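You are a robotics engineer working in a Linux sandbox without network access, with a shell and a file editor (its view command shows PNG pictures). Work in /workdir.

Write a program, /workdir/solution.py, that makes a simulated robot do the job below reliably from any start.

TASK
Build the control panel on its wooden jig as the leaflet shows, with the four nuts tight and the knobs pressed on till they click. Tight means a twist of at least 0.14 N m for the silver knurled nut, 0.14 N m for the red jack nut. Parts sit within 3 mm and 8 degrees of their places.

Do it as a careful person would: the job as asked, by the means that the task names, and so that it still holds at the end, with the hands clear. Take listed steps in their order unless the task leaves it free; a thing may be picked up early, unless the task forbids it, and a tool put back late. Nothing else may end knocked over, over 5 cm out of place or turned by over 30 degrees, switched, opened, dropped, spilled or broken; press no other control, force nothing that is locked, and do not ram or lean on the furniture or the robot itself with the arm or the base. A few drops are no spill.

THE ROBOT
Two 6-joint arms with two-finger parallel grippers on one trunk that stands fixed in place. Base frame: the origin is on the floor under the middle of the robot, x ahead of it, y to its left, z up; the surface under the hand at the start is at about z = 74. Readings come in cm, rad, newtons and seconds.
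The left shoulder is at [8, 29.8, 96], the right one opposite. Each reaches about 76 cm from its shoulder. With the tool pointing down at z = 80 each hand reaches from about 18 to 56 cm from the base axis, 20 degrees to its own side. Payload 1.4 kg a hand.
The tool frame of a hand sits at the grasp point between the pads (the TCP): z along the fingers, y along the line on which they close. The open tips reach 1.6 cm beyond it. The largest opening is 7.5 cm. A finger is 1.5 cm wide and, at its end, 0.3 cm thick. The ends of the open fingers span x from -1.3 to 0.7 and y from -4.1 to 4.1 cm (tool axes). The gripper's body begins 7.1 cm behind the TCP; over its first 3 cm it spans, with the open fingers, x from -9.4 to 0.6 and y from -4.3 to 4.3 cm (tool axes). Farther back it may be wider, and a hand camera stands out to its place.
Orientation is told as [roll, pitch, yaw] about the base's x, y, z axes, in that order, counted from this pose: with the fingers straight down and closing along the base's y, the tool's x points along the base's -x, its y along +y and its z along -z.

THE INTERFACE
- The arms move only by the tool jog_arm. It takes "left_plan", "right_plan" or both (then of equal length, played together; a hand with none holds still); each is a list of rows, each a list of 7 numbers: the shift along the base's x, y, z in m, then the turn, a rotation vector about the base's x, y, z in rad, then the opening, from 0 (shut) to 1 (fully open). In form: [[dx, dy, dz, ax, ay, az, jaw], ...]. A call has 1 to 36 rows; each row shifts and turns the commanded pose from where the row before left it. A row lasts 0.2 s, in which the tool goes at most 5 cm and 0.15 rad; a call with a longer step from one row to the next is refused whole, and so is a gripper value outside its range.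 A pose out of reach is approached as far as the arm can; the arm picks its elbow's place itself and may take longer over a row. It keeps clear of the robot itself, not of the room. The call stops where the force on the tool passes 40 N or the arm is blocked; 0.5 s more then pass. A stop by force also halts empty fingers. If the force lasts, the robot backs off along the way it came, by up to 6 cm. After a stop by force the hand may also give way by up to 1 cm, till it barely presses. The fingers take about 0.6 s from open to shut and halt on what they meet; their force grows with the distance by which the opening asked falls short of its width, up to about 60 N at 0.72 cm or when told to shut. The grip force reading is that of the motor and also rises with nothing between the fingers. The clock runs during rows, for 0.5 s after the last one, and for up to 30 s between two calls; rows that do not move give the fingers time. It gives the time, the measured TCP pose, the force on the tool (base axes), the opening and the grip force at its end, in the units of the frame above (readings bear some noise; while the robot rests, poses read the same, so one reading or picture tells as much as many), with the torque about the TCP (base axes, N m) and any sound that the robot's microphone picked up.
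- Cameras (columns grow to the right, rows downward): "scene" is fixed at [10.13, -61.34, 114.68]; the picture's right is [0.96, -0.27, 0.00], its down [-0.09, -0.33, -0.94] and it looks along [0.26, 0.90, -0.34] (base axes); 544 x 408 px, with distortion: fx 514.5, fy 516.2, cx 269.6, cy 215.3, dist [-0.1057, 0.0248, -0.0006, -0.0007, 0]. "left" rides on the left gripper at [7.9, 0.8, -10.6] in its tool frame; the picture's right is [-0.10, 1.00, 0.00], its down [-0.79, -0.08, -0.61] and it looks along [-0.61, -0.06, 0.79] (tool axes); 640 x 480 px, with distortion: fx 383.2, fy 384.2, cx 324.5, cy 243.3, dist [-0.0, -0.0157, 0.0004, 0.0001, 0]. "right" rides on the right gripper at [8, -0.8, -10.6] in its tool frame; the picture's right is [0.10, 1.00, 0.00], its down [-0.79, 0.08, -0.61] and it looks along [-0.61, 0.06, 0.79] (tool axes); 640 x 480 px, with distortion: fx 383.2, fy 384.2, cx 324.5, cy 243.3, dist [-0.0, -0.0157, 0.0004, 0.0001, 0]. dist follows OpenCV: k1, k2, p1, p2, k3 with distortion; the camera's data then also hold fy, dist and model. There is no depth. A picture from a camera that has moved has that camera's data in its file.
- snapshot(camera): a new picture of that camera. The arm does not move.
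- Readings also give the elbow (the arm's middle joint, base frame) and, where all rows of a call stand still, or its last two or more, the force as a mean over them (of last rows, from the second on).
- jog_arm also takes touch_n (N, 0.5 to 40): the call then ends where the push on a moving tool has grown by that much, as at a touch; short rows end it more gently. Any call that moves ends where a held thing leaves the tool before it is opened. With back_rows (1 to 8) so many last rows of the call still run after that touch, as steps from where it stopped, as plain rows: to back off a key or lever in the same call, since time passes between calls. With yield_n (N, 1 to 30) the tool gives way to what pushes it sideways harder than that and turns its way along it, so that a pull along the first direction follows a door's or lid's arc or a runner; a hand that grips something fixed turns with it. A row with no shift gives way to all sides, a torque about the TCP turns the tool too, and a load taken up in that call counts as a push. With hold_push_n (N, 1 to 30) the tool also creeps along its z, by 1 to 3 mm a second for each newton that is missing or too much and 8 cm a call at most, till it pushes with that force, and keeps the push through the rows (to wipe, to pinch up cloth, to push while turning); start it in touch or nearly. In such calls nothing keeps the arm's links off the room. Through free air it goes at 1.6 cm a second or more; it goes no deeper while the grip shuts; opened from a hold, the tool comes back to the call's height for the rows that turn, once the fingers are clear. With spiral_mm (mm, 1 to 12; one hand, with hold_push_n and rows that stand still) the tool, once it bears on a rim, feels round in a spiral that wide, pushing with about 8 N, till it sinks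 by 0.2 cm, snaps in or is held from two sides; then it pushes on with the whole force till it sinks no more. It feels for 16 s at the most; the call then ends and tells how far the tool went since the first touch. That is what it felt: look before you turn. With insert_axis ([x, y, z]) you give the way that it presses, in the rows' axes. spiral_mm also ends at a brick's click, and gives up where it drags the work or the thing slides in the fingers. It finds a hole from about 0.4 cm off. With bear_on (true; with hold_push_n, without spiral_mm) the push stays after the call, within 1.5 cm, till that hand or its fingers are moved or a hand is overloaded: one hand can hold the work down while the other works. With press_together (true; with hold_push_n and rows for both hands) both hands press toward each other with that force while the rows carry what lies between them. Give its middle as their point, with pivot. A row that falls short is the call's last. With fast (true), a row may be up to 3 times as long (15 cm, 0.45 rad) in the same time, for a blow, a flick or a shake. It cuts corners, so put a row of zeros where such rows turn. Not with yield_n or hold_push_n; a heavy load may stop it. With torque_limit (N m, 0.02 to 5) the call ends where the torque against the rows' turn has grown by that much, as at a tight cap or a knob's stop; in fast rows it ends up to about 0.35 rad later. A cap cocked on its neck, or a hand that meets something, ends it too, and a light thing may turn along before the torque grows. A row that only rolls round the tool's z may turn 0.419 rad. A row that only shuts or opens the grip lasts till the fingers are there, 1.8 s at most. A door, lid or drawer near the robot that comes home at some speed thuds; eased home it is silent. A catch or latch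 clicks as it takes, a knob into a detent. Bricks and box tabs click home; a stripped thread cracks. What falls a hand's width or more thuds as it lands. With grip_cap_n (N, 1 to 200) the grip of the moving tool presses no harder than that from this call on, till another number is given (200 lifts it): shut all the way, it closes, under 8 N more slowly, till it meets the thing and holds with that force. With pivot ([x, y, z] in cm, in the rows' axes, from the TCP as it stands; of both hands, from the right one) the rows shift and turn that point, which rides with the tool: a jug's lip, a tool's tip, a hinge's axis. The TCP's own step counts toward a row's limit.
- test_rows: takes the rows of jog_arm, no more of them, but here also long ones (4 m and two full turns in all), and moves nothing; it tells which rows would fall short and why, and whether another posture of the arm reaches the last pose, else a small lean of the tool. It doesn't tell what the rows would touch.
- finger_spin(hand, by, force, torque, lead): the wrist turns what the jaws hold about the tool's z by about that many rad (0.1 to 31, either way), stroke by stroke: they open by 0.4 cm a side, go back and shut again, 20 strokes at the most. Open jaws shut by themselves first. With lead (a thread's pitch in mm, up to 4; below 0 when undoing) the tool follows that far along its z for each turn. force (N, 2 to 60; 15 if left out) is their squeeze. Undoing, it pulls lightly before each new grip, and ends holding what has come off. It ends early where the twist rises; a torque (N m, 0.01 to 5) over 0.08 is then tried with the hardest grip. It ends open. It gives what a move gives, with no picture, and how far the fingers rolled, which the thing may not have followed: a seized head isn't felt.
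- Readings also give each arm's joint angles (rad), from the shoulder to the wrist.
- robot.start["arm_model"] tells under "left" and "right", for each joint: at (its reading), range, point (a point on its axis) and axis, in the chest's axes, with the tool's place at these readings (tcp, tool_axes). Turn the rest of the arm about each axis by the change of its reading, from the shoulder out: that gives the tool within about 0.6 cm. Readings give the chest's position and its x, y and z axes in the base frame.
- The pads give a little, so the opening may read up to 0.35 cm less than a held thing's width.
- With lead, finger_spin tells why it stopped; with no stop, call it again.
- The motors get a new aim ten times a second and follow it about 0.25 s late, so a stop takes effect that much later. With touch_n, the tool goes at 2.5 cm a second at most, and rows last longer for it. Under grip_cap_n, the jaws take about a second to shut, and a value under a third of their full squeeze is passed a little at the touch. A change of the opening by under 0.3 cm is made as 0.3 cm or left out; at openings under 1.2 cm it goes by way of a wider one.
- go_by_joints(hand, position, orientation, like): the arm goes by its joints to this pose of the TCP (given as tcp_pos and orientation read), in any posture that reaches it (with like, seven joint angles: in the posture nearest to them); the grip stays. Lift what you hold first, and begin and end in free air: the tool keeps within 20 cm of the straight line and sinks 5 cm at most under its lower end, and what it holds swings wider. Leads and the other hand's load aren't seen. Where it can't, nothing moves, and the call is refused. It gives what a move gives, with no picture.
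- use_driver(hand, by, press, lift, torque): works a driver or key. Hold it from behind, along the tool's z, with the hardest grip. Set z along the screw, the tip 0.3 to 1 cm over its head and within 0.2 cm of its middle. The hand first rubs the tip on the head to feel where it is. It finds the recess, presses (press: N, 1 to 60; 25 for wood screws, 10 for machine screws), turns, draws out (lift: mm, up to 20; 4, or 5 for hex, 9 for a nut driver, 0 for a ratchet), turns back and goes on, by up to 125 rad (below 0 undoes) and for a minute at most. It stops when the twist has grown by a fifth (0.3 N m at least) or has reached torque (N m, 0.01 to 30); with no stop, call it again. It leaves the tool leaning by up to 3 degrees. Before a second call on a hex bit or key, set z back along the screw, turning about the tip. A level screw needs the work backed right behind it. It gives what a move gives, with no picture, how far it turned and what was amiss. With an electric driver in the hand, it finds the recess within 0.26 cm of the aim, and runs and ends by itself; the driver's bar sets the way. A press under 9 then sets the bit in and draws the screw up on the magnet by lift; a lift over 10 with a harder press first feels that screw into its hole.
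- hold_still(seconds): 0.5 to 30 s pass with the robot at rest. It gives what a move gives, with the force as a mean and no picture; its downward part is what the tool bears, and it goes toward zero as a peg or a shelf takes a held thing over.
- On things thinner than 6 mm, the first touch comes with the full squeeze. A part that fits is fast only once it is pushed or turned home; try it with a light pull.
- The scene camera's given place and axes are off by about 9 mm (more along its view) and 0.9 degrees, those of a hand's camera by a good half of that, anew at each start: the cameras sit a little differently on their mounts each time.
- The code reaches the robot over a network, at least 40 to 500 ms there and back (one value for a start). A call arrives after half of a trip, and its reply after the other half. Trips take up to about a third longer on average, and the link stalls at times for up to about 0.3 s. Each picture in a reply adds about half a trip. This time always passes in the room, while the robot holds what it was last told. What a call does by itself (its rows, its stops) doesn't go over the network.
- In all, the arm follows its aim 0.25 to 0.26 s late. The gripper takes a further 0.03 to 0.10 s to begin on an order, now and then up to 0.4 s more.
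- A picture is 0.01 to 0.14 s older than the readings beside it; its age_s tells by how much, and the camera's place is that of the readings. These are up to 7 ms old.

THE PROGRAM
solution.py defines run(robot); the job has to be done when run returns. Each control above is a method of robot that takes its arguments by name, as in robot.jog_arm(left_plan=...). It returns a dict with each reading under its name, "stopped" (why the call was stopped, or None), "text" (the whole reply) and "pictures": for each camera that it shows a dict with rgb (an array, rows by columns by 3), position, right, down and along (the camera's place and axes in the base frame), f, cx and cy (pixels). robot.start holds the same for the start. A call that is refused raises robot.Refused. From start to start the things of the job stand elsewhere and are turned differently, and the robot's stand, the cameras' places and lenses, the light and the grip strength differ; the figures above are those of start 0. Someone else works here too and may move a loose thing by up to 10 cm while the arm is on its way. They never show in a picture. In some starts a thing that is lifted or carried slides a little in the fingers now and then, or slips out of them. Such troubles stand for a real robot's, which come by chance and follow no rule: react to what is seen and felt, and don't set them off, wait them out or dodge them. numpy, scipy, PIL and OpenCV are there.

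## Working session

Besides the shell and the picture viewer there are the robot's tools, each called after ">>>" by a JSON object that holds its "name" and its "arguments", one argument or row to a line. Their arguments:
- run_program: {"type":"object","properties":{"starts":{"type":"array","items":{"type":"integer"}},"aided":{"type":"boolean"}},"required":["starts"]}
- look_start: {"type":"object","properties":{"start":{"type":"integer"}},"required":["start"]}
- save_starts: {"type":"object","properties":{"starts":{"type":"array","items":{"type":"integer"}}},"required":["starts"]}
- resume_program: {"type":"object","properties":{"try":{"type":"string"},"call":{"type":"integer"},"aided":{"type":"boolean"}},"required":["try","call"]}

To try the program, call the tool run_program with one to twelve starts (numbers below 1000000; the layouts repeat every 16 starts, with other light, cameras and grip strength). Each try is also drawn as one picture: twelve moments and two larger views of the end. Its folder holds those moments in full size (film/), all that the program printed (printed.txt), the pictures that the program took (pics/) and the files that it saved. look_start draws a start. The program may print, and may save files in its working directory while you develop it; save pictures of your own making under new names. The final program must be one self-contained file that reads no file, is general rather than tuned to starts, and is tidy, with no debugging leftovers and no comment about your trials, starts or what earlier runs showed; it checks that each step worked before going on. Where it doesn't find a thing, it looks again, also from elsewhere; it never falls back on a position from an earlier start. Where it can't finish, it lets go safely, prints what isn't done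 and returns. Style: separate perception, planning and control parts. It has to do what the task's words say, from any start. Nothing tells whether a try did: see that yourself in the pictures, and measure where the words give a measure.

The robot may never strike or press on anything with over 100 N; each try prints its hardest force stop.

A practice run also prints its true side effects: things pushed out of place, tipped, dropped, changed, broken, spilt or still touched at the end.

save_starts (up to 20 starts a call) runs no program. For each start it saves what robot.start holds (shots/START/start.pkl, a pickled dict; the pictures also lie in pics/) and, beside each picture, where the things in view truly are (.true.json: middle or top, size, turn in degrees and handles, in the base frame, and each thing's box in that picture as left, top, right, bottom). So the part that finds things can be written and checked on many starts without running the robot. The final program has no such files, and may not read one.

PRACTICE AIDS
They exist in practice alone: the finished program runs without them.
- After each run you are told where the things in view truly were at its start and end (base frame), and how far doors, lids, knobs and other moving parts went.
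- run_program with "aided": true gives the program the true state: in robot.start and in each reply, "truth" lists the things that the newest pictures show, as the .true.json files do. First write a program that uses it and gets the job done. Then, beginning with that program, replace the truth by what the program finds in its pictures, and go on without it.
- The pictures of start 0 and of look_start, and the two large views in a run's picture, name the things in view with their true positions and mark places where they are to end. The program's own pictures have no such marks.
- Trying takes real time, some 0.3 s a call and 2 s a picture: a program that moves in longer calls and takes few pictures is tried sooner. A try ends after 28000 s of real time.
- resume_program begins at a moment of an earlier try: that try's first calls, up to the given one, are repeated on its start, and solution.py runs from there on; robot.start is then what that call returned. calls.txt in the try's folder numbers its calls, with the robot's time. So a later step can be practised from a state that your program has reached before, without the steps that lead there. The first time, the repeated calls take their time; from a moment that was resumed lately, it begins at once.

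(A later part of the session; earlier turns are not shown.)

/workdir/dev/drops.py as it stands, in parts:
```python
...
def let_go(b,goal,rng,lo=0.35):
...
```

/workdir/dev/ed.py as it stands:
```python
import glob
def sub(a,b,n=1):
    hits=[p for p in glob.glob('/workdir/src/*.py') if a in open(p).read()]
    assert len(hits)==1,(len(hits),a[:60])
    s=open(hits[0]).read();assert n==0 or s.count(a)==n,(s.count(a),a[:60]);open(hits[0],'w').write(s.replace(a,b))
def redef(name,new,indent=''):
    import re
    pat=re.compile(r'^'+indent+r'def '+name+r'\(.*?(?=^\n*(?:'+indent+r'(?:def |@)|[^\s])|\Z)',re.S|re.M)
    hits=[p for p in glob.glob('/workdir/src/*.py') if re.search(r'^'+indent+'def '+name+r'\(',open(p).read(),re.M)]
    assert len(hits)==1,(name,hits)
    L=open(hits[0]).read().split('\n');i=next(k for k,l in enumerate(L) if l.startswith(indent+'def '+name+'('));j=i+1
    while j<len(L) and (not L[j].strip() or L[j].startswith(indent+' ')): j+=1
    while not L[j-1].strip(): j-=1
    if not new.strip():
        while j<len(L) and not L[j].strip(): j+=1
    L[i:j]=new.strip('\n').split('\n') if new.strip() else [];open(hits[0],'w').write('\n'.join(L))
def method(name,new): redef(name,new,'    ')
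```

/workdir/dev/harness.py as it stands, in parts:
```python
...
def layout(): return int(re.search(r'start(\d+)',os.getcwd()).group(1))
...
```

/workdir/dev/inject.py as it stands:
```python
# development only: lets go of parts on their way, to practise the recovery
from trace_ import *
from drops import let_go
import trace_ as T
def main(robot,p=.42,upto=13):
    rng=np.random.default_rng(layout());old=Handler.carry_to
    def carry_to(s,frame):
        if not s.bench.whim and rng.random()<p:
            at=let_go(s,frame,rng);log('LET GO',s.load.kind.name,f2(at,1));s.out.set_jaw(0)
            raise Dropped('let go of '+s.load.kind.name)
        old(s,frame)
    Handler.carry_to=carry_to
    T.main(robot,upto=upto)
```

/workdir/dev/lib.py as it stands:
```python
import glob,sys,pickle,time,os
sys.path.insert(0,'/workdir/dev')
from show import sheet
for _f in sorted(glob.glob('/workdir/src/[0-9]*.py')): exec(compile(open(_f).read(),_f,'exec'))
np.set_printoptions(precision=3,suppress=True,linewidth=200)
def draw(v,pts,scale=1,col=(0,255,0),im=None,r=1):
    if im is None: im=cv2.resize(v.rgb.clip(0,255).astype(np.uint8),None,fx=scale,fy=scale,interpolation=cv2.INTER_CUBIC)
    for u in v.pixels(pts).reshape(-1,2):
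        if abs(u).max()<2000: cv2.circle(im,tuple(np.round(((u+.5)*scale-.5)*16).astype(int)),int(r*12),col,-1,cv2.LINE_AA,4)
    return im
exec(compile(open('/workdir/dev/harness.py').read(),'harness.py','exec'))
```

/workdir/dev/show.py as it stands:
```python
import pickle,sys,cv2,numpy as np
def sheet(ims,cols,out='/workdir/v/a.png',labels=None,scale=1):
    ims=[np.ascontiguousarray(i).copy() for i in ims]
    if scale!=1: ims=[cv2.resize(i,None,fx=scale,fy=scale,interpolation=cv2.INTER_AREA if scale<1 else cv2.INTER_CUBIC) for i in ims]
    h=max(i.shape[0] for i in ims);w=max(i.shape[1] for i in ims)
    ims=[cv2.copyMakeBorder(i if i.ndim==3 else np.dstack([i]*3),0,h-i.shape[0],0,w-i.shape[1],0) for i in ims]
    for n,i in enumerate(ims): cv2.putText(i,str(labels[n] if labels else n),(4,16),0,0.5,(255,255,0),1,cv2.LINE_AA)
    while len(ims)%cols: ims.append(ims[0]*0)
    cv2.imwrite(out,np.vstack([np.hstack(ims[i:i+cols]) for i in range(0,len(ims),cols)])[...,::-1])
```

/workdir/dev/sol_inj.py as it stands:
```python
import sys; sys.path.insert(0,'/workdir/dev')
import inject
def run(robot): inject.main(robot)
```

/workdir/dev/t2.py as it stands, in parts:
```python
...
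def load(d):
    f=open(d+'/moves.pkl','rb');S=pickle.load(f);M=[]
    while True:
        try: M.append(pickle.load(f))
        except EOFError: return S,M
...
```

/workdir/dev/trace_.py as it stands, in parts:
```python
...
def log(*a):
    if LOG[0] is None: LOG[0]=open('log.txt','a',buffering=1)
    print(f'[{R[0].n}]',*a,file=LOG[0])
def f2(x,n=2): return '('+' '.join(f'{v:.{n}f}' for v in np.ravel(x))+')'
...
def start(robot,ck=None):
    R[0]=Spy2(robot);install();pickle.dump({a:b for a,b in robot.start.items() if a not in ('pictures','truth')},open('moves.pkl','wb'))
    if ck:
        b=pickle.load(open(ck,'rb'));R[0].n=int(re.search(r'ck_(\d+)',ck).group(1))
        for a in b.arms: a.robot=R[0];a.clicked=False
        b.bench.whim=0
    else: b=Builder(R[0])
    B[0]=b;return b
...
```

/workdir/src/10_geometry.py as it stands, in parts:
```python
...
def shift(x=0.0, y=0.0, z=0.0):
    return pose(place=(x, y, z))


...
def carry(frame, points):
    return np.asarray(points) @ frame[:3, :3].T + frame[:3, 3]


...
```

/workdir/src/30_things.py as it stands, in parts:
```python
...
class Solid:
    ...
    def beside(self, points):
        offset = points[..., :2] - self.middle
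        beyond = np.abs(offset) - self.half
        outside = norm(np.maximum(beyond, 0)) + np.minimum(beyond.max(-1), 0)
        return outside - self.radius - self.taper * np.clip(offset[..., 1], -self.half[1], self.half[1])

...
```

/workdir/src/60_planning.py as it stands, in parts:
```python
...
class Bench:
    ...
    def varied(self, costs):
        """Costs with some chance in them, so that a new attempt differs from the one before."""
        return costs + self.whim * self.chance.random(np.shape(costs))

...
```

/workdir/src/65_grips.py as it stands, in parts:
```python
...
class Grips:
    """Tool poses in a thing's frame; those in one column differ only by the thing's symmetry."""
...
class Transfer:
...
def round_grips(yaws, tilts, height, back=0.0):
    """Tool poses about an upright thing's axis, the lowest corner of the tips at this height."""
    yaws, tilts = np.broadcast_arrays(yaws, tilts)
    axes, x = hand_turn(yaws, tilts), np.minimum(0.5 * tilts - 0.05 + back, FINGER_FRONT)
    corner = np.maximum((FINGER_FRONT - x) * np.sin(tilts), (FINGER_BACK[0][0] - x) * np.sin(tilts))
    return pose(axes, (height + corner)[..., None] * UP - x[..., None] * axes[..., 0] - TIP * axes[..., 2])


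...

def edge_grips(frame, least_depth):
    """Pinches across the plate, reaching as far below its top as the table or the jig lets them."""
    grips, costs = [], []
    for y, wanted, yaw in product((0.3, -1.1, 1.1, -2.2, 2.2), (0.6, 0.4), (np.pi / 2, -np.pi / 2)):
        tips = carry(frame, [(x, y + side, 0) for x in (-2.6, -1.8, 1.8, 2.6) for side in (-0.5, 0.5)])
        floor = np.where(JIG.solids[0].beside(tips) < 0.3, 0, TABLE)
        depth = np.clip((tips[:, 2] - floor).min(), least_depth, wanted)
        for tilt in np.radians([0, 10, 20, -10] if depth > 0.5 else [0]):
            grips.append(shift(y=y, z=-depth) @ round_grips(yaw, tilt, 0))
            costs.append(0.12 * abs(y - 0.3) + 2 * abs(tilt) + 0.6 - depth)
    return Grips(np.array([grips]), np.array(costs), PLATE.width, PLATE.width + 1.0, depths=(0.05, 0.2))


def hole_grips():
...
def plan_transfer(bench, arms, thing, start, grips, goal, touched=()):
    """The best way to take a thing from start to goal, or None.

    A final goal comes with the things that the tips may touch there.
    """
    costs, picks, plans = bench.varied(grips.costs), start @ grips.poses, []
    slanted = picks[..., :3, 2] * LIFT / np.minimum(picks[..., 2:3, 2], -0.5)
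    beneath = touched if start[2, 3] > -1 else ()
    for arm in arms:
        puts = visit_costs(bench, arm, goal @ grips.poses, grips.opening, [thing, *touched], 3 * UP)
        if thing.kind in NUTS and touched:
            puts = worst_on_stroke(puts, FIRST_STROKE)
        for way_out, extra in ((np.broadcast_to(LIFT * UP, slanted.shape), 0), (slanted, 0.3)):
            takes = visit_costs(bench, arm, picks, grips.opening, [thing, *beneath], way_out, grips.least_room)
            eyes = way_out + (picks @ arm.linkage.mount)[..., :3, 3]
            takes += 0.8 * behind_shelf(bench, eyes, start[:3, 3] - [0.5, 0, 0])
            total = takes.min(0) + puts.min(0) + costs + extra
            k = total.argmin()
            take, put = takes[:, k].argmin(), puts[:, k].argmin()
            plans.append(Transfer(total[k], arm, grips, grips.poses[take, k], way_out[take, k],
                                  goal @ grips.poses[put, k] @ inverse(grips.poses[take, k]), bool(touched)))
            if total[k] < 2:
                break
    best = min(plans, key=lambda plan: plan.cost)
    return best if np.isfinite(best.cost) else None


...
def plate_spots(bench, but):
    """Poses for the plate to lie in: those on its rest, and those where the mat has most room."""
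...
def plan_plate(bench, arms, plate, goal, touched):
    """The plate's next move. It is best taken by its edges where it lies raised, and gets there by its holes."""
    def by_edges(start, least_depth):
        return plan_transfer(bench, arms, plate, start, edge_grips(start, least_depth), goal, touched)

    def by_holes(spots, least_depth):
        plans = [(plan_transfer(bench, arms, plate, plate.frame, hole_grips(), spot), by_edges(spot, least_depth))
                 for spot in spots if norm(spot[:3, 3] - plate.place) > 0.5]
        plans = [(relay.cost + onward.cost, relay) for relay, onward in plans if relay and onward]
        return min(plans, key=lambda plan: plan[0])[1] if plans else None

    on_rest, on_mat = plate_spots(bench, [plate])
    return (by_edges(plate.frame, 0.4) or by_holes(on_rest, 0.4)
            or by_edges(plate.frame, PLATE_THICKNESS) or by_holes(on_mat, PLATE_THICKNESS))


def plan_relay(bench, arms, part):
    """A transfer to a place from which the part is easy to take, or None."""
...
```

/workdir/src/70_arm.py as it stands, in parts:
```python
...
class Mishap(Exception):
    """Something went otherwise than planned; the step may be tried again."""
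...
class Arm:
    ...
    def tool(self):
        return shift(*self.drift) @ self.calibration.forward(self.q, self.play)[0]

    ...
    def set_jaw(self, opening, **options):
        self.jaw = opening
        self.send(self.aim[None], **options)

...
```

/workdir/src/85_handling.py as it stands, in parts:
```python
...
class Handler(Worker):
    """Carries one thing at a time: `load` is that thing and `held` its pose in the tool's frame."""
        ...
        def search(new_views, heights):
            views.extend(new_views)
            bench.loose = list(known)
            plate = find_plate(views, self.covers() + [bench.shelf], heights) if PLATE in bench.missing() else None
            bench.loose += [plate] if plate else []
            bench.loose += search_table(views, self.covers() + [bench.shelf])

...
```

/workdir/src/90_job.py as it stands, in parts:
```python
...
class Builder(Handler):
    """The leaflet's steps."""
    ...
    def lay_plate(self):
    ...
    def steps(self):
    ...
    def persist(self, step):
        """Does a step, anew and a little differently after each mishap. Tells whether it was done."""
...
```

View /workdir/v/a.png

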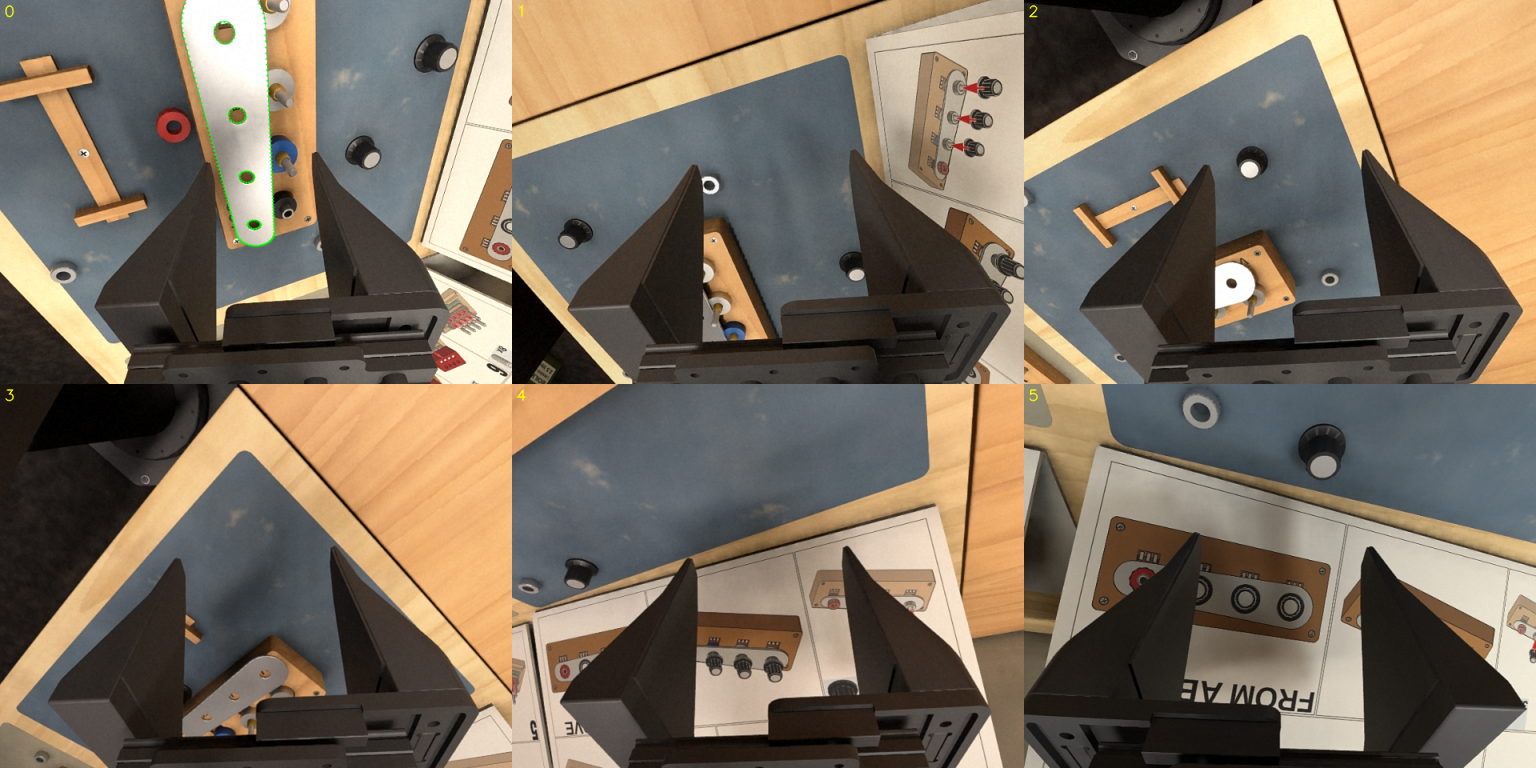

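```bash
cd /workdir; ls runs/044_start440/pics/*.png | xargs -n1 basename | sed -n '60,140p' | tr '\n' ' '; sed -n '245,262p' runs/044_start440/calls.txt | cut -c1-100; python - <<'E'
import sys,glob,cv2
sys.path.insert(0,'dev')
from show import sheet
fs=['runs/044_start440/0254s.png','runs/044_start440/0256s.png','runs/044_start440/0259s.png']
sheet([cv2.imread(f)[...,::-1] for f in fs],3,scale=.7)
E
```

```text
210_right.png 216_right.png 218_right.png 222_right.png 224_right.png 226_right.png 228_right.png 230_right.png 233_right.png 235_right.png 237_right.png 239_right.png 243_left.png 245_left.png 247_left.png 249_left.png 252_left.png 254_left.png 257_right.png 259_right.png 261_right.png 264_right.png 266_right.png 268_right.png 271_right.png 274_left.png 276_left.png 280_right.png 282_right.png 284_right.png 286_right.png 288_right.png 292_right.png 294_right.png 297_left.png 299_left.png 302_left.png 304_left.png 306_left.png 308_left.png 310_left.png 313_right.png 315_right.png 317_right.png 319_right.png 322_right.png 324_right.png 326_right.png 328_right.png 330_right.png 332_right.png 334_right.png 337_left.png 340_left.png 343_right.png 345_right.png 349_right.png 352_right.png 355_left.png 357_left.png 361_right.png 363_right.png 366_right.png 370_right.png 372_right.png 374_right.png 376_right.png 378_right.png 380_right.png 382_right.png 384_right.png 386_right.png 388_right.png 391_right.png 393_right.png 396_left.png 398_left.png 400_left.png 402_left.png 404_left.png 407_left.png 245 521.5 s snapshot
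246 525.3 s jog_arm
247 525.4 s snapshot
248 532.4 s jog_arm
249 532.5 s snapshot
250 537.3 s jog_arm
251 537.4 s snapshot
252 568.3 s jog_arm
253 572.6 s jog_arm
254 572.7 s snapshot
255 579.4 s jog_arm
256 579.5 s snapshot
257 585.0 s jog_arm
258 592.6 s jog_arm
259 592.7 s snapshot
260 598.0 s jog_arm
261 598.2 s snapshot
262 601.1 s jog_arm
```

View /workdir/v/a.png

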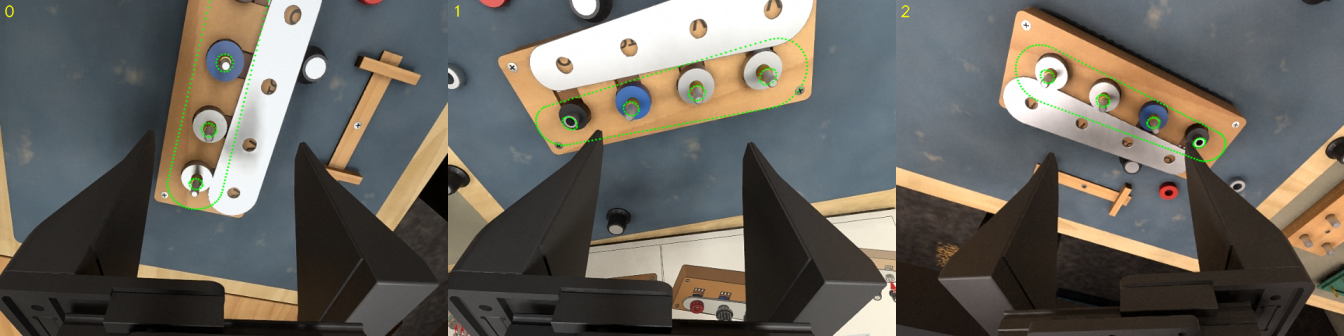

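```bash
cd /workdir/dev; cat > e50.py <<'E'
from ed import *
redef('edge_grips','''
def edge_grips(frame, least_depth):
    """Pinches across the plate, reaching as far below its top as the table or the jig lets them."""
    grips, costs = [], []
    for y, wanted, yaw in product((0.3, -1.1, 1.1, -2.2, 2.2), (0.6, 0.4), (np.pi / 2, -np.pi / 2)):
        tips = carry(frame, [(x, y + side, 0) for x in (-2.6, -1.8, 1.8, 2.6) for side in (-0.5, 0.5)])
        free = (tips[:, 2] - np.where(JIG.solids[0].beside(tips) < 0.3, 0, TABLE)).min()
        depth = np.clip(free, least_depth, wanted)
        for tilt in np.radians([0, 10, 20, -10] if depth > 0.5 else [0]):
            grips.append(shift(y=y, z=-depth) @ round_grips(yaw, tilt, 0))
            costs.append(0.12 * abs(y - 0.3) + 2 * abs(tilt) + 0.6 - depth if free > depth - 0.1 else np.inf)
    return Grips(np.array([grips]), np.array(costs), PLATE.width, PLATE.width + 1.0, depths=(0.05, 0.2))
''')
sub('''    beneath = touched if start[2, 3] > -1 else ()
''','''    beneath = [bench.jig, *touched] if start[2, 3] > -0.8 else []
''')
sub('''    on_rest, on_mat = plate_spots(bench, [plate])
    return (by_edges(plate.frame, 0.4) or by_holes(on_rest, 0.4)
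            or by_edges(plate.frame, PLATE_THICKNESS) or by_holes(on_mat, PLATE_THICKNESS))
''','''    on_rest, on_mat = plate_spots(bench, [plate])
    ways = [(by_edges, plate.frame, 0.4), (by_holes, on_rest, 0.4),
            (by_edges, plate.frame, PLATE_THICKNESS), (by_holes, on_mat, PLATE_THICKNESS)]
    order = np.argsort(bench.varied(0.4 * np.arange(len(ways))))
    return next(filter(None, (way(*terms) for way, *terms in (ways[k] for k in order))), None)
''')
E
python e50.py; ls ../runs/044_start434/ck* ../runs/044_start440/ck*; grep -E "LET GO|let go" ../runs/044_start4{34,40}/log.txt; cat > ../solution.py <<'E'
import sys,glob,re; sys.path.insert(0,'/workdir/dev')
import trace_ as T
from lib import *
RUN={2:'044_start434',8:'044_start440'}
def run(robot):
    d='/workdir/runs/'+RUN[layout()%16]
    ck=max(glob.glob(d+'/ck_*.pkl'),key=lambda f:(int(re.search(r'ck_(\d+)',f)[1])<300)*int(re.search(r'ck_(\d+)',f)[1]))
    b=T.start(robot,ck)
    b.arms[0].state.update(robot.start)
    for a in b.arms:
        a.aim=a.told;a.jaw=0 if a.opening<.5 else a.opening
        if a.jaw==0: b.out=a
    b.wide=4.8;b.last_touch=b.out.tool[:3,3];first=[1]
    def step():
        if first: first.pop();raise Mishap('dropped')
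        b.lay_plate()
    print(b.persist(step));b.persist(b.withdraw)
E
grep -n "def layout" -A3 harness.py
```

```text
../runs/044_start434/ck_0.pkl
../runs/044_start434/ck_119.pkl
../runs/044_start434/ck_139.pkl
../runs/044_start434/ck_158.pkl
../runs/044_start434/ck_53.pkl
../runs/044_start434/ck_855.pkl
../runs/044_start434/ck_98.pkl
../runs/044_start440/ck_0.pkl
../runs/044_start440/ck_118.pkl
../runs/044_start440/ck_136.pkl
../runs/044_start440/ck_156.pkl
../runs/044_start440/ck_54.pkl
../runs/044_start440/ck_772.pkl
../runs/044_start440/ck_98.pkl
../runs/044_start434/log.txt:[168] LET GO plate (1.0 -0.0 4.9)
../runs/044_start434/log.txt:[169] MISHAP let go of plate
../runs/044_start440/log.txt:[181] LET GO plate (0.9 0.1 4.7)
../runs/044_start440/log.txt:[182] MISHAP let go of plate
24:def layout(): return int(re.search(r'start(\d+)',os.getcwd()).group(1))
25-def truth_things(truth,jig):
26-    out=[]
27-    for t in truth:
```

>>> {"name": "resume_program", "arguments": {
  "try": "044_start434",
  "call": 169,
  "aided": true
}}

```text
start 434: the program ran to its end; ended at 619 s after 116 calls; force stops 0; side effects: none; picture: runs/045_start434/film.png
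truly, at the start (base frame, cm): large volume potentiometer middle [54.8, 14.0, 75.8], turned 125.0 degrees; large volume potentiometer middle [39.3, 18.9, 75.8], turned 161.0 degrees; blue tone potentiometer middle [49.4, 23.5, 75.8], turned -155.0 degrees; black jack socket middle [49.1, 13.2, 75.0], turned -8.0 degrees; tapered control panel middle [32.0, 5.0, 75.1], turned -90.0 degrees; silver knurled nut middle [26.6, -4.0, 74.4], turned -92.0 degrees; silver knurled nut middle [48.7, -10.1, 74.4], turned -16.0 degrees; silver knurled nut middle [47.2, 18.7, 74.4], turned -70.0 degrees; red jack nut middle [37.9, 5.5, 74.4], turned 40.0 degrees; black skirted knob middle [52.3, -0.6, 74.9], turned 54.0 degrees; black skirted knob middle [32.6, 17.3, 74.9], turned -179.0 degrees; black skirted knob middle [57.6, 6.3, 74.9], turned -93.0 degrees; steel pole piece middle [37.0, -23.0, 75.8], turned -90.0 degrees; steel pole piece middle [41.0, -23.0, 75.8], turned -90.0 degrees; steel pole piece middle [37.0, -27.0, 75.8], turned -90.0 degrees; steel pole piece middle [45.0, -23.0, 75.8], turned -90.0 degrees
truly, at the end (base frame, cm): large volume potentiometer middle [43.5, 7.3, 77.7], turned -90.0 degrees; large volume potentiometer middle [43.5, 11.7, 77.7], turned -89.0 degrees; blue tone potentiometer middle [43.5, 2.8, 77.7], turned -89.0 degrees; black jack socket middle [43.4, -1.6, 76.9], turned -90.0 degrees; tapered control panel middle [44.1, 5.0, 77.4], turned -90.0 degrees; silver knurled nut middle [26.6, -4.0, 74.4], turned -92.0 degrees; silver knurled nut middle [48.7, -10.1, 74.4], turned -16.0 degrees; red jack nut middle [37.9, 5.5, 74.4], turned 40.0 degrees; black skirted knob middle [52.3, -0.6, 74.9], turned 54.0 degrees; black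 skirted knob middle [32.6, 17.3, 74.9], turned -179.0 degrees; black skirted knob middle [57.6, 6.3, 74.9], turned -93.0 degrees; green pickup base middle [31.3, -40.5, 76.2], turned -90.0 degrees; grey bar magnet middle [32.5, -56.5, 74.4], turned -90.0 degrees; steel pole piece middle [37.0, -27.0, 75.8], turned -90.0 degrees; grey bar magnet middle [37.5, -56.5, 74.4], turned -90.0 degrees; steel pole piece middle [41.0, -27.0, 75.8], turned -90.0 degrees
Mishap: dropped
True
```

>>> {"name": "resume_program", "arguments": {
  "try": "044_start440",
  "call": 182,
  "aided": true
}}

```text
start 440: the program ran to its end; ended at 635 s after 113 calls; force stops 0; side effects: none; picture: runs/046_start440/film.png
truly, at the start (base frame, cm): large volume potentiometer middle [43.5, 8.6, 75.8], turned 128.0 degrees; large volume potentiometer middle [51.1, 0.6, 75.8], turned -91.0 degrees; blue tone potentiometer middle [51.4, -8.5, 75.8], turned 172.0 degrees; black jack socket middle [35.6, 3.1, 75.0], turned -85.0 degrees; tapered control panel middle [28.5, -9.0, 74.8], turned -82.0 degrees; silver knurled nut middle [39.7, -20.5, 74.4], turned -70.0 degrees; silver knurled nut middle [56.8, -20.6, 74.4], turned 145.0 degrees; silver knurled nut middle [32.1, -31.2, 74.4], turned 98.0 degrees; red jack nut middle [35.6, -14.0, 74.4], turned 154.0 degrees; black skirted knob middle [37.8, -8.2, 74.9], turned -171.0 degrees; black skirted knob middle [57.3, -13.9, 74.9], turned 172.0 degrees; black skirted knob middle [48.0, -27.3, 74.9], turned 163.0 degrees; steel pole piece middle [37.0, -33.0, 75.8], turned -90.0 degrees; steel pole piece middle [41.0, -33.0, 75.8], turned -90.0 degrees; steel pole piece middle [37.0, -37.0, 75.8], turned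 -90.0 degrees; steel pole piece middle [45.0, -33.0, 75.8], turned -90.0 degrees
truly, at the end (base frame, cm): large volume potentiometer middle [43.4, 1.6, 77.7], turned -90.0 degrees; large volume potentiometer middle [43.4, -2.8, 77.7], turned -90.0 degrees; blue tone potentiometer middle [43.4, -7.2, 77.7], turned -90.0 degrees; black jack socket middle [43.3, -11.6, 76.9], turned -90.0 degrees; tapered control panel middle [44.0, -5.0, 77.4], turned -90.0 degrees; silver knurled nut middle [39.7, -20.5, 74.4], turned -70.0 degrees; silver knurled nut middle [32.1, -31.2, 74.4], turned 98.0 degrees; red jack nut middle [35.6, -14.0, 74.4], turned 154.0 degrees; black skirted knob middle [37.8, -8.2, 74.9], turned -171.0 degrees; black skirted knob middle [57.3, -13.9, 74.9], turned 172.0 degrees; black skirted knob middle [48.0, -27.3, 74.9], turned 163.0 degrees; green pickup base middle [31.3, -50.5, 76.2], turned -90.0 degrees; steel pole piece middle [37.0, -37.0, 75.8], turned -90.0 degrees; steel pole piece middle [37.0, -33.0, 75.8], turned -90.0 degrees; steel pole piece middle [41.0, -37.0, 75.8], turned -90.0 degrees; steel pole piece middle [41.0, -33.0, 75.8], turned -90.0 degrees
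Mishap: dropped
True
```

```bash
cd /workdir; cat > dev/inject2.py <<'E'
# development only: lets go of the plate on its way, three times
from trace_ import *
from drops import let_go
import trace_ as T
def main(robot,upto=6):
    rng=np.random.default_rng(layout());old=Handler.carry_to;left=[3]
    b=T.start(robot)
    for name,step in list(b.steps())[:5]:
        if not b.persist(step): print('FAILED',name);return
    def carry_to(s,frame):
        if left[0] and s.load.kind is PLATE and frame[2,3]>3:
            left[0]-=1
            at=let_go(s,frame,rng,0.1);log('LET GO',s.load.kind.name,f2(at,1));s.out.set_jaw(0)
            s.load,s.last_touch=None,s.out.tool[:3,3];s.again=True
            return
        old(s,frame)
    Handler.carry_to=carry_to
    class Again(Exception): pass
    old_work=Builder.work_in
    def work_in(s,*a):
        if s.load is None: raise Again()
        old_work(s,*a)
    Builder.work_in=work_in
    first=[]
    def step():
        if first: first.pop();raise Mishap('(dropped)')
        b.lay_plate()
    while True:
        try: print(b.persist(step));break
        except Again: first.append(1)
    b.persist(b.withdraw)
E
sed 's/inject/inject2/' dev/sol_inj.py > solution.py
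```

```text
(no output)
```

>>> {"name": "run_program", "arguments": {
  "starts": [442,444,445,447,449,454],
  "aided": true
}}

```text
start 442: the program ran to its end; ended at 801 s after 374 calls; force stops 0; side effects: none; picture: runs/047_start442/film.png
truly, at the start (base frame, cm): large volume potentiometer middle [44.6, 15.1, 75.8], turned -34.0 degrees; large volume potentiometer middle [55.8, 25.8, 75.8], turned 110.0 degrees; blue tone potentiometer middle [53.2, 17.9, 75.8], turned -6.0 degrees; black jack socket middle [41.8, 25.0, 75.0], turned 50.0 degrees; tapered control panel middle [27.0, 10.0, 75.1], turned -90.0 degrees; silver knurled nut middle [43.4, -3.0, 74.4], turned 57.0 degrees; silver knurled nut middle [43.9, 6.5, 74.4], turned -2.0 degrees; silver knurled nut middle [28.2, -6.7, 74.4], turned -105.0 degrees; red jack nut middle [22.6, 24.0, 74.4], turned -167.0 degrees; black skirted knob middle [23.8, -2.3, 74.9], turned -163.0 degrees; black skirted knob middle [41.8, -8.2, 74.9], turned 113.0 degrees; black skirted knob middle [50.0, -10.7, 74.9], turned 132.0 degrees; green pickup base middle [26.3, -35.5, 76.2], turned -90.0 degrees; grey bar magnet middle [27.5, -51.5, 74.4], turned -90.0 degrees; grey bar magnet middle [32.5, -51.5, 74.4], turned -90.0 degrees; wound coil middle [39.0, -52.0, 74.7], turned -90.0 degrees
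truly, at the end (base frame, cm): large volume potentiometer middle [38.4, 16.7, 77.7], turned -90.0 degrees; large volume potentiometer middle [38.4, 12.2, 77.7], turned -90.0 degrees; blue tone potentiometer middle [38.4, 7.8, 77.7], turned -90.0 degrees; black jack socket middle [38.3, 3.5, 76.9], turned -90.0 degrees; tapered control panel middle [39.0, 10.0, 77.4], turned -90.0 degrees; silver knurled nut middle [43.4, -3.0, 74.4], turned 57.0 degrees; silver knurled nut middle [43.9, 6.5, 74.4], turned -2.0 degrees; silver knurled nut middle [28.2, -6.7, 74.4], turned -105.0 degrees; red jack nut middle [22.6, 24.0, 74.4], turned -167.0 degrees; black skirted knob middle [23.8, -2.3, 74.9], turned -163.0 degrees; black skirted knob middle [41.8, -8.2, 74.9], turned 113.0 degrees; black skirted knob middle [50.0, -10.7, 74.9], turned 132.0 degrees; green pickup base middle [26.3, -35.5, 76.2], turned -90.0 degrees; grey bar magnet middle [27.5, -51.5, 74.4], turned -90.0 degrees; grey bar magnet middle [32.5, -51.5, 74.4], turned -90.0 degrees; wound coil middle [39.0, -52.0, 74.7], turned -90.0 degrees
Mishap: (dropped)
Mishap: (dropped)
Mishap: (dropped)
True

start 444: the program ran to its end; ended at 809 s after 377 calls; force stops 0; side effects: none; picture: runs/047_start444/film.png
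truly, at the start (base frame, cm): large volume potentiometer middle [32.9, 25.6, 75.8], turned 37.0 degrees; large volume potentiometer middle [29.6, -7.9, 75.8], turned -144.0 degrees; blue tone potentiometer middle [52.8, 24.6, 75.8], turned -151.0 degrees; black jack socket middle [43.1, 28.9, 75.0], turned -117.0 degrees; tapered control panel middle [26.5, 11.6, 75.1], turned -93.0 degrees; silver knurled nut middle [46.8, 6.1, 74.4], turned 118.0 degrees; silver knurled nut middle [32.1, 11.9, 74.4], turned -133.0 degrees; silver knurled nut middle [40.6, -9.8, 74.4], turned -107.0 degrees; red jack nut middle [44.2, 17.4, 74.4], turned -18.0 degrees; black skirted knob middle [50.7, 13.1, 74.9], turned 83.0 degrees; black skirted knob middle [37.9, -5.1, 74.9], turned 154.0 degrees; black skirted knob middle [27.1, 27.7, 74.9], turned 20.0 degrees; steel pole piece middle [32.0, -18.0, 75.8], turned -90.0 degrees; steel pole piece middle [36.0, -18.0, 75.8], turned -90.0 degrees; steel pole piece middle [40.0, -18.0, 75.8], turned -90.0 degrees; short spreader middle [41.0, 55.8, 76.4], turned 0.0 degrees
truly, at the end (base frame, cm): large volume potentiometer middle [38.5, 12.2, 77.7], turned -90.0 degrees; large volume potentiometer middle [38.5, 16.6, 77.7], turned -90.0 degrees; blue tone potentiometer middle [38.5, 7.8, 77.7], turned -90.0 degrees; black jack socket middle [38.3, 3.4, 76.9], turned -90.0 degrees; tapered control panel middle [39.1, 10.0, 77.4], turned -90.0 degrees; silver knurled nut middle [46.8, 6.1, 74.4], turned 118.0 degrees; silver knurled nut middle [32.1, 11.9, 74.4], turned -133.0 degrees; silver knurled nut middle [40.6, -9.8, 74.4], turned -107.0 degrees; red jack nut middle [44.2, 17.4, 74.4], turned -18.0 degrees; black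 skirted knob middle [50.7, 13.1, 74.9], turned 83.0 degrees; black skirted knob middle [37.9, -5.1, 74.9], turned 154.0 degrees; black skirted knob middle [27.1, 27.7, 74.9], turned 20.0 degrees; green pickup base middle [26.3, -35.5, 76.2], turned -90.0 degrees; grey bar magnet middle [27.5, -51.5, 74.4], turned -90.0 degrees; grey bar magnet middle [32.5, -51.5, 74.4], turned -90.0 degrees; wound coil middle [39.0, -52.0, 74.7], turned -90.0 degrees
Mishap: (dropped)
Mishap: (dropped)
Mishap: (dropped)
True

start 445: the program ran to its end; ended at 1056 s after 481 calls; force stops 0; side effects: none; picture: runs/047_start445/film.png
truly, at the start (base frame, cm): large volume potentiometer middle [33.1, 21.5, 75.8], turned 35.0 degrees; large volume potentiometer middle [54.9, 4.4, 75.8], turned -112.0 degrees; blue tone potentiometer middle [59.7, -1.2, 75.8], turned 114.0 degrees; black jack socket middle [63.5, 10.5, 75.0], turned 139.0 degrees; tapered control panel middle [36.1, 6.5, 75.1], turned -94.0 degrees; silver knurled nut middle [43.0, 3.9, 74.4], turned -21.0 degrees; silver knurled nut middle [49.2, -14.2, 74.4], turned -3.0 degrees; silver knurled nut middle [45.1, -8.2, 74.4], turned 15.0 degrees; red jack nut middle [55.8, 13.5, 74.4], turned 47.0 degrees; black skirted knob middle [52.5, 18.5, 74.9], turned 94.0 degrees; black skirted knob middle [52.7, 23.5, 74.9], turned 26.0 degrees; black skirted knob middle [62.9, -10.3, 74.9], turned 72.0 degrees; steel pole piece middle [42.0, -23.0, 75.8], turned -90.0 degrees; steel pole piece middle [46.0, -23.0, 75.8], turned -90.0 degrees; steel pole piece middle [42.0, -27.0, 75.8], turned -90.0 degrees; steel pole piece middle [46.0, -27.0, 75.8], turned -90.0 degrees
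truly, at the end (base frame, cm): large volume potentiometer middle [48.5, 11.6, 77.7], turned -89.0 degrees; large volume potentiometer middle [48.4, 7.3, 77.7], turned -90.0 degrees; blue tone potentiometer middle [48.5, 2.9, 77.7], turned -90.0 degrees; black jack socket middle [48.4, -1.5, 76.9], turned -90.0 degrees; tapered control panel middle [49.0, 5.0, 77.4], turned -90.0 degrees; silver knurled nut middle [43.0, 3.9, 74.4], turned -21.0 degrees; silver knurled nut middle [49.2, -14.2, 74.4], turned -3.0 degrees; silver knurled nut middle [45.1, -8.2, 74.4], turned 15.0 degrees; red jack nut middle [55.8, 13.5, 74.4], turned 47.0 degrees; black skirted knob middle [52.5, 18.5, 74.9], turned 94.0 degrees; black skirted knob middle [52.7, 23.5, 74.9], turned 26.0 degrees; black skirted knob middle [62.9, -10.3, 74.9], turned 72.0 degrees; green pickup base middle [36.3, -40.5, 76.2], turned -90.0 degrees; grey bar magnet middle [37.5, -56.5, 74.4], turned -90.0 degrees; steel pole piece middle [42.0, -27.0, 75.8], turned -90.0 degrees; grey bar magnet middle [42.5, -56.5, 74.4], turned -90.0 degrees
Mishap: (dropped)
Mishap: (dropped)
Mishap: (dropped)
True

start 447: the program ran to its end; ended at 3063 s after 1278 calls; force stops 3, the hardest at 45 N; side effects: none; picture: runs/047_start447/film.png
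truly, at the start (base frame, cm): large volume potentiometer middle [26.6, 16.2, 75.8], turned 27.0 degrees; large volume potentiometer middle [34.8, 18.0, 75.8], turned -22.0 degrees; blue tone potentiometer middle [18.9, 24.6, 75.8], turned 140.0 degrees; black jack socket middle [45.4, 13.2, 75.0], turned 140.0 degrees; tapered control panel middle [18.9, 11.7, 74.9], turned -80.0 degrees; silver knurled nut middle [35.0, -13.1, 74.4], turned -174.0 degrees; silver knurled nut middle [27.3, 0.0, 74.4], turned 28.0 degrees; silver knurled nut middle [27.1, 9.8, 74.4], turned 132.0 degrees; red jack nut middle [39.9, 9.7, 74.4], turned 133.0 degrees; black skirted knob middle [44.0, -10.5, 74.9], turned -76.0 degrees; black skirted knob middle [41.7, -3.7, 74.9], turned 47.0 degrees; black skirted knob middle [32.1, -7.7, 74.9], turned -84.0 degrees; steel pole piece middle [31.0, -23.0, 75.8], turned -90.0 degrees; steel pole piece middle [35.0, -23.0, 75.8], turned -90.0 degrees; steel pole piece middle [27.0, -23.0, 75.8], turned -90.0 degrees; steel pole piece middle [39.0, -23.0, 75.8], turned -90.0 degrees
truly, at the end (base frame, cm): large volume potentiometer middle [33.5, 7.3, 78.1], turned -105.0 degrees; large volume potentiometer middle [33.5, 11.6, 77.7], turned -87.0 degrees; blue tone potentiometer middle [33.5, 2.7, 78.1], turned -74.0 degrees; black jack socket middle [33.4, -1.6, 77.0], turned -90.0 degrees; tapered control panel middle [34.1, 5.0, 77.7], turned -90.0 degrees; silver knurled nut middle [35.0, -13.1, 74.4], turned -174.0 degrees; silver knurled nut middle [28.3, -0.1, 74.4], turned 12.0 degrees; silver knurled nut middle [27.5, 9.8, 74.4], turned 132.0 degrees; red jack nut middle [39.9, 9.7, 74.4], turned 133.0 degrees; black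 skirted knob middle [44.0, -10.5, 74.9], turned -76.0 degrees; black skirted knob middle [41.7, -3.7, 74.9], turned 47.0 degrees; black skirted knob middle [38.1, -8.9, 74.9], turned -125.0 degrees; green pickup base middle [21.3, -40.5, 76.2], turned -90.0 degrees; steel pole piece middle [27.0, -27.0, 75.8], turned -90.0 degrees; steel pole piece middle [31.0, -27.0, 75.8], turned -90.0 degrees; grey bar magnet middle [27.5, -56.5, 74.4], turned -90.0 degrees
Mishap: stopped in row 1 (left hand): the force on the tool passed its limit at 45 N (the readings are from after the stop); the commanded pose is now the measured one
Mishap: the fingers missed the plate
Mishap: the fingers missed the plate
Mishap: stopped in row 4 (left hand): the force on the tool passed its limit at 44 N (the readings are from after the stop); the commanded pose is now the measured one
Mishap: the fingers missed the plate
Mishap: the fingers missed the plate
Mishap: (dropped)
Mishap: (dropped)
Mishap: (dropped)
Mishap: the fallen silver nut can't be reached
Mishap: stopped in row 5 (right hand): the held thing left the tool; the commanded pose is now the measured one
Mishap: stopped in row 4 (left hand): the force on the tool passed its limit at 42 N (the readings are from after the stop); the commanded pose is now the measured one
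True

start 449: the program ran to its end; ended at 2273 s after 736 calls; force stops 0; side effects: none; picture: runs/047_start449/film.png
truly, at the start (base frame, cm): large volume potentiometer middle [28.6, 19.2, 75.8], turned -40.0 degrees; large volume potentiometer middle [47.6, 23.7, 75.8], turned 153.0 degrees; blue tone potentiometer middle [45.4, 4.2, 75.8], turned 82.0 degrees; black jack socket middle [48.5, 17.4, 75.0], turned 115.0 degrees; tapered control panel middle [27.1, 2.8, 75.1], turned -91.0 degrees; silver knurled nut middle [38.4, -9.8, 74.4], turned -130.0 degrees; silver knurled nut middle [43.5, -10.1, 74.4], turned 166.0 degrees; silver knurled nut middle [49.4, -16.5, 74.4], turned 10.0 degrees; red jack nut middle [52.6, 2.3, 74.4], turned 45.0 degrees; black skirted knob middle [47.2, -2.0, 74.9], turned 159.0 degrees; black skirted knob middle [41.2, 22.4, 74.9], turned -114.0 degrees; black skirted knob middle [50.1, 10.8, 74.9], turned 34.0 degrees; steel pole piece middle [32.0, -23.0, 75.8], turned -90.0 degrees; steel pole piece middle [36.0, -23.0, 75.8], turned -90.0 degrees; steel pole piece middle [40.0, -23.0, 75.8], turned -90.0 degrees; steel pole piece middle [32.0, -27.0, 75.8], turned -90.0 degrees
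truly, at the end (base frame, cm): large volume potentiometer middle [38.4, 7.2, 77.7], turned -90.0 degrees; blue tone potentiometer middle [38.5, 2.8, 77.7], turned -91.0 degrees; black jack socket middle [38.4, -1.6, 76.9], turned -89.0 degrees; tapered control panel middle [38.0, 4.8, 78.2], turned -90.0 degrees; silver knurled nut middle [38.4, -9.8, 74.4], turned -130.0 degrees; silver knurled nut middle [43.5, -10.1, 74.4], turned 166.0 degrees; silver knurled nut middle [49.4, -16.5, 74.4], turned 10.0 degrees; red jack nut middle [52.6, 2.3, 74.4], turned 45.0 degrees; black skirted knob middle [47.2, -2.0, 74.9], turned 159.0 degrees; black skirted knob middle [50.1, 10.8, 74.9], turned 34.0 degrees; green pickup base middle [26.3, -40.5, 76.2], turned -90.0 degrees; steel pole piece middle [32.0, -27.0, 75.8], turned -90.0 degrees; steel pole piece middle [36.0, -27.0, 75.8], turned -90.0 degrees; grey bar magnet middle [27.5, -56.5, 74.4], turned -90.0 degrees; grey bar magnet middle [32.5, -56.5, 74.4], turned -90.0 degrees; steel pole piece middle [40.0, -27.0, 75.8], turned -90.0 degrees
Mishap: (dropped)
Mishap: no plate is to be seen
Mishap: no plate is to be seen
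Mishap: no plate is to be seen
Mishap: no plate is to be seen
Mishap: the plate can't be reached
Mishap: no plate is to be seen
Mishap: no plate is to be seen
Mishap: no plate is to be seen
False

start 454: the program ran to its end; ended at 939 s after 407 calls; force stops 0; side effects: none; picture: runs/047_start454/film.png
truly, at the start (base frame, cm): large volume potentiometer middle [59.1, 9.4, 75.8], turned 139.0 degrees; large volume potentiometer middle [35.9, 20.3, 75.8], turned -171.0 degrees; blue tone potentiometer middle [60.1, -4.4, 75.8], turned -53.0 degrees; black jack socket middle [48.4, 12.0, 75.0], turned 140.0 degrees; tapered control panel middle [37.0, 0.0, 75.1], turned -90.0 degrees; silver knurled nut middle [42.0, -9.6, 74.4], turned -102.0 degrees; silver knurled nut middle [33.1, -4.0, 74.4], turned 34.0 degrees; silver knurled nut middle [41.5, -21.7, 74.4], turned -137.0 degrees; red jack nut middle [53.5, 8.6, 74.4], turned -150.0 degrees; black skirted knob middle [54.3, -4.3, 74.9], turned -75.0 degrees; black skirted knob middle [40.8, -14.9, 74.9], turned 73.0 degrees; black skirted knob middle [56.4, -13.5, 74.9], turned -35.0 degrees; steel pole piece middle [42.0, -28.0, 75.8], turned -90.0 degrees; steel pole piece middle [46.0, -28.0, 75.8], turned -90.0 degrees; steel pole piece middle [42.0, -32.0, 75.8], turned -90.0 degrees; steel pole piece middle [50.0, -28.0, 75.8], turned -90.0 degrees
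truly, at the end (base frame, cm): large volume potentiometer middle [48.4, 2.2, 77.7], turned -89.0 degrees; large volume potentiometer middle [48.3, 6.6, 77.7], turned -90.0 degrees; blue tone potentiometer middle [48.4, -2.2, 77.7], turned -90.0 degrees; black jack socket middle [48.3, -6.6, 76.9], turned -90.0 degrees; tapered control panel middle [49.0, 0.0, 77.4], turned -90.0 degrees; silver knurled nut middle [42.0, -9.6, 74.4], turned -102.0 degrees; silver knurled nut middle [33.1, -4.0, 74.4], turned 34.0 degrees; silver knurled nut middle [41.5, -21.7, 74.4], turned -137.0 degrees; black skirted knob middle [54.3, -4.3, 74.9], turned -75.0 degrees; black skirted knob middle [40.8, -14.9, 74.9], turned 73.0 degrees; black skirted knob middle [56.4, -13.5, 74.9], turned -35.0 degrees; green pickup base middle [36.3, -45.5, 76.2], turned -90.0 degrees; steel pole piece middle [42.0, -32.0, 75.8], turned -90.0 degrees; steel pole piece middle [42.0, -28.0, 75.8], turned -90.0 degrees; steel pole piece middle [46.0, -32.0, 75.8], turned -90.0 degrees; grey bar magnet middle [37.5, -61.5, 74.4], turned -90.0 degrees
Mishap: (dropped)
Mishap: (dropped)
Mishap: (dropped)
True
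```

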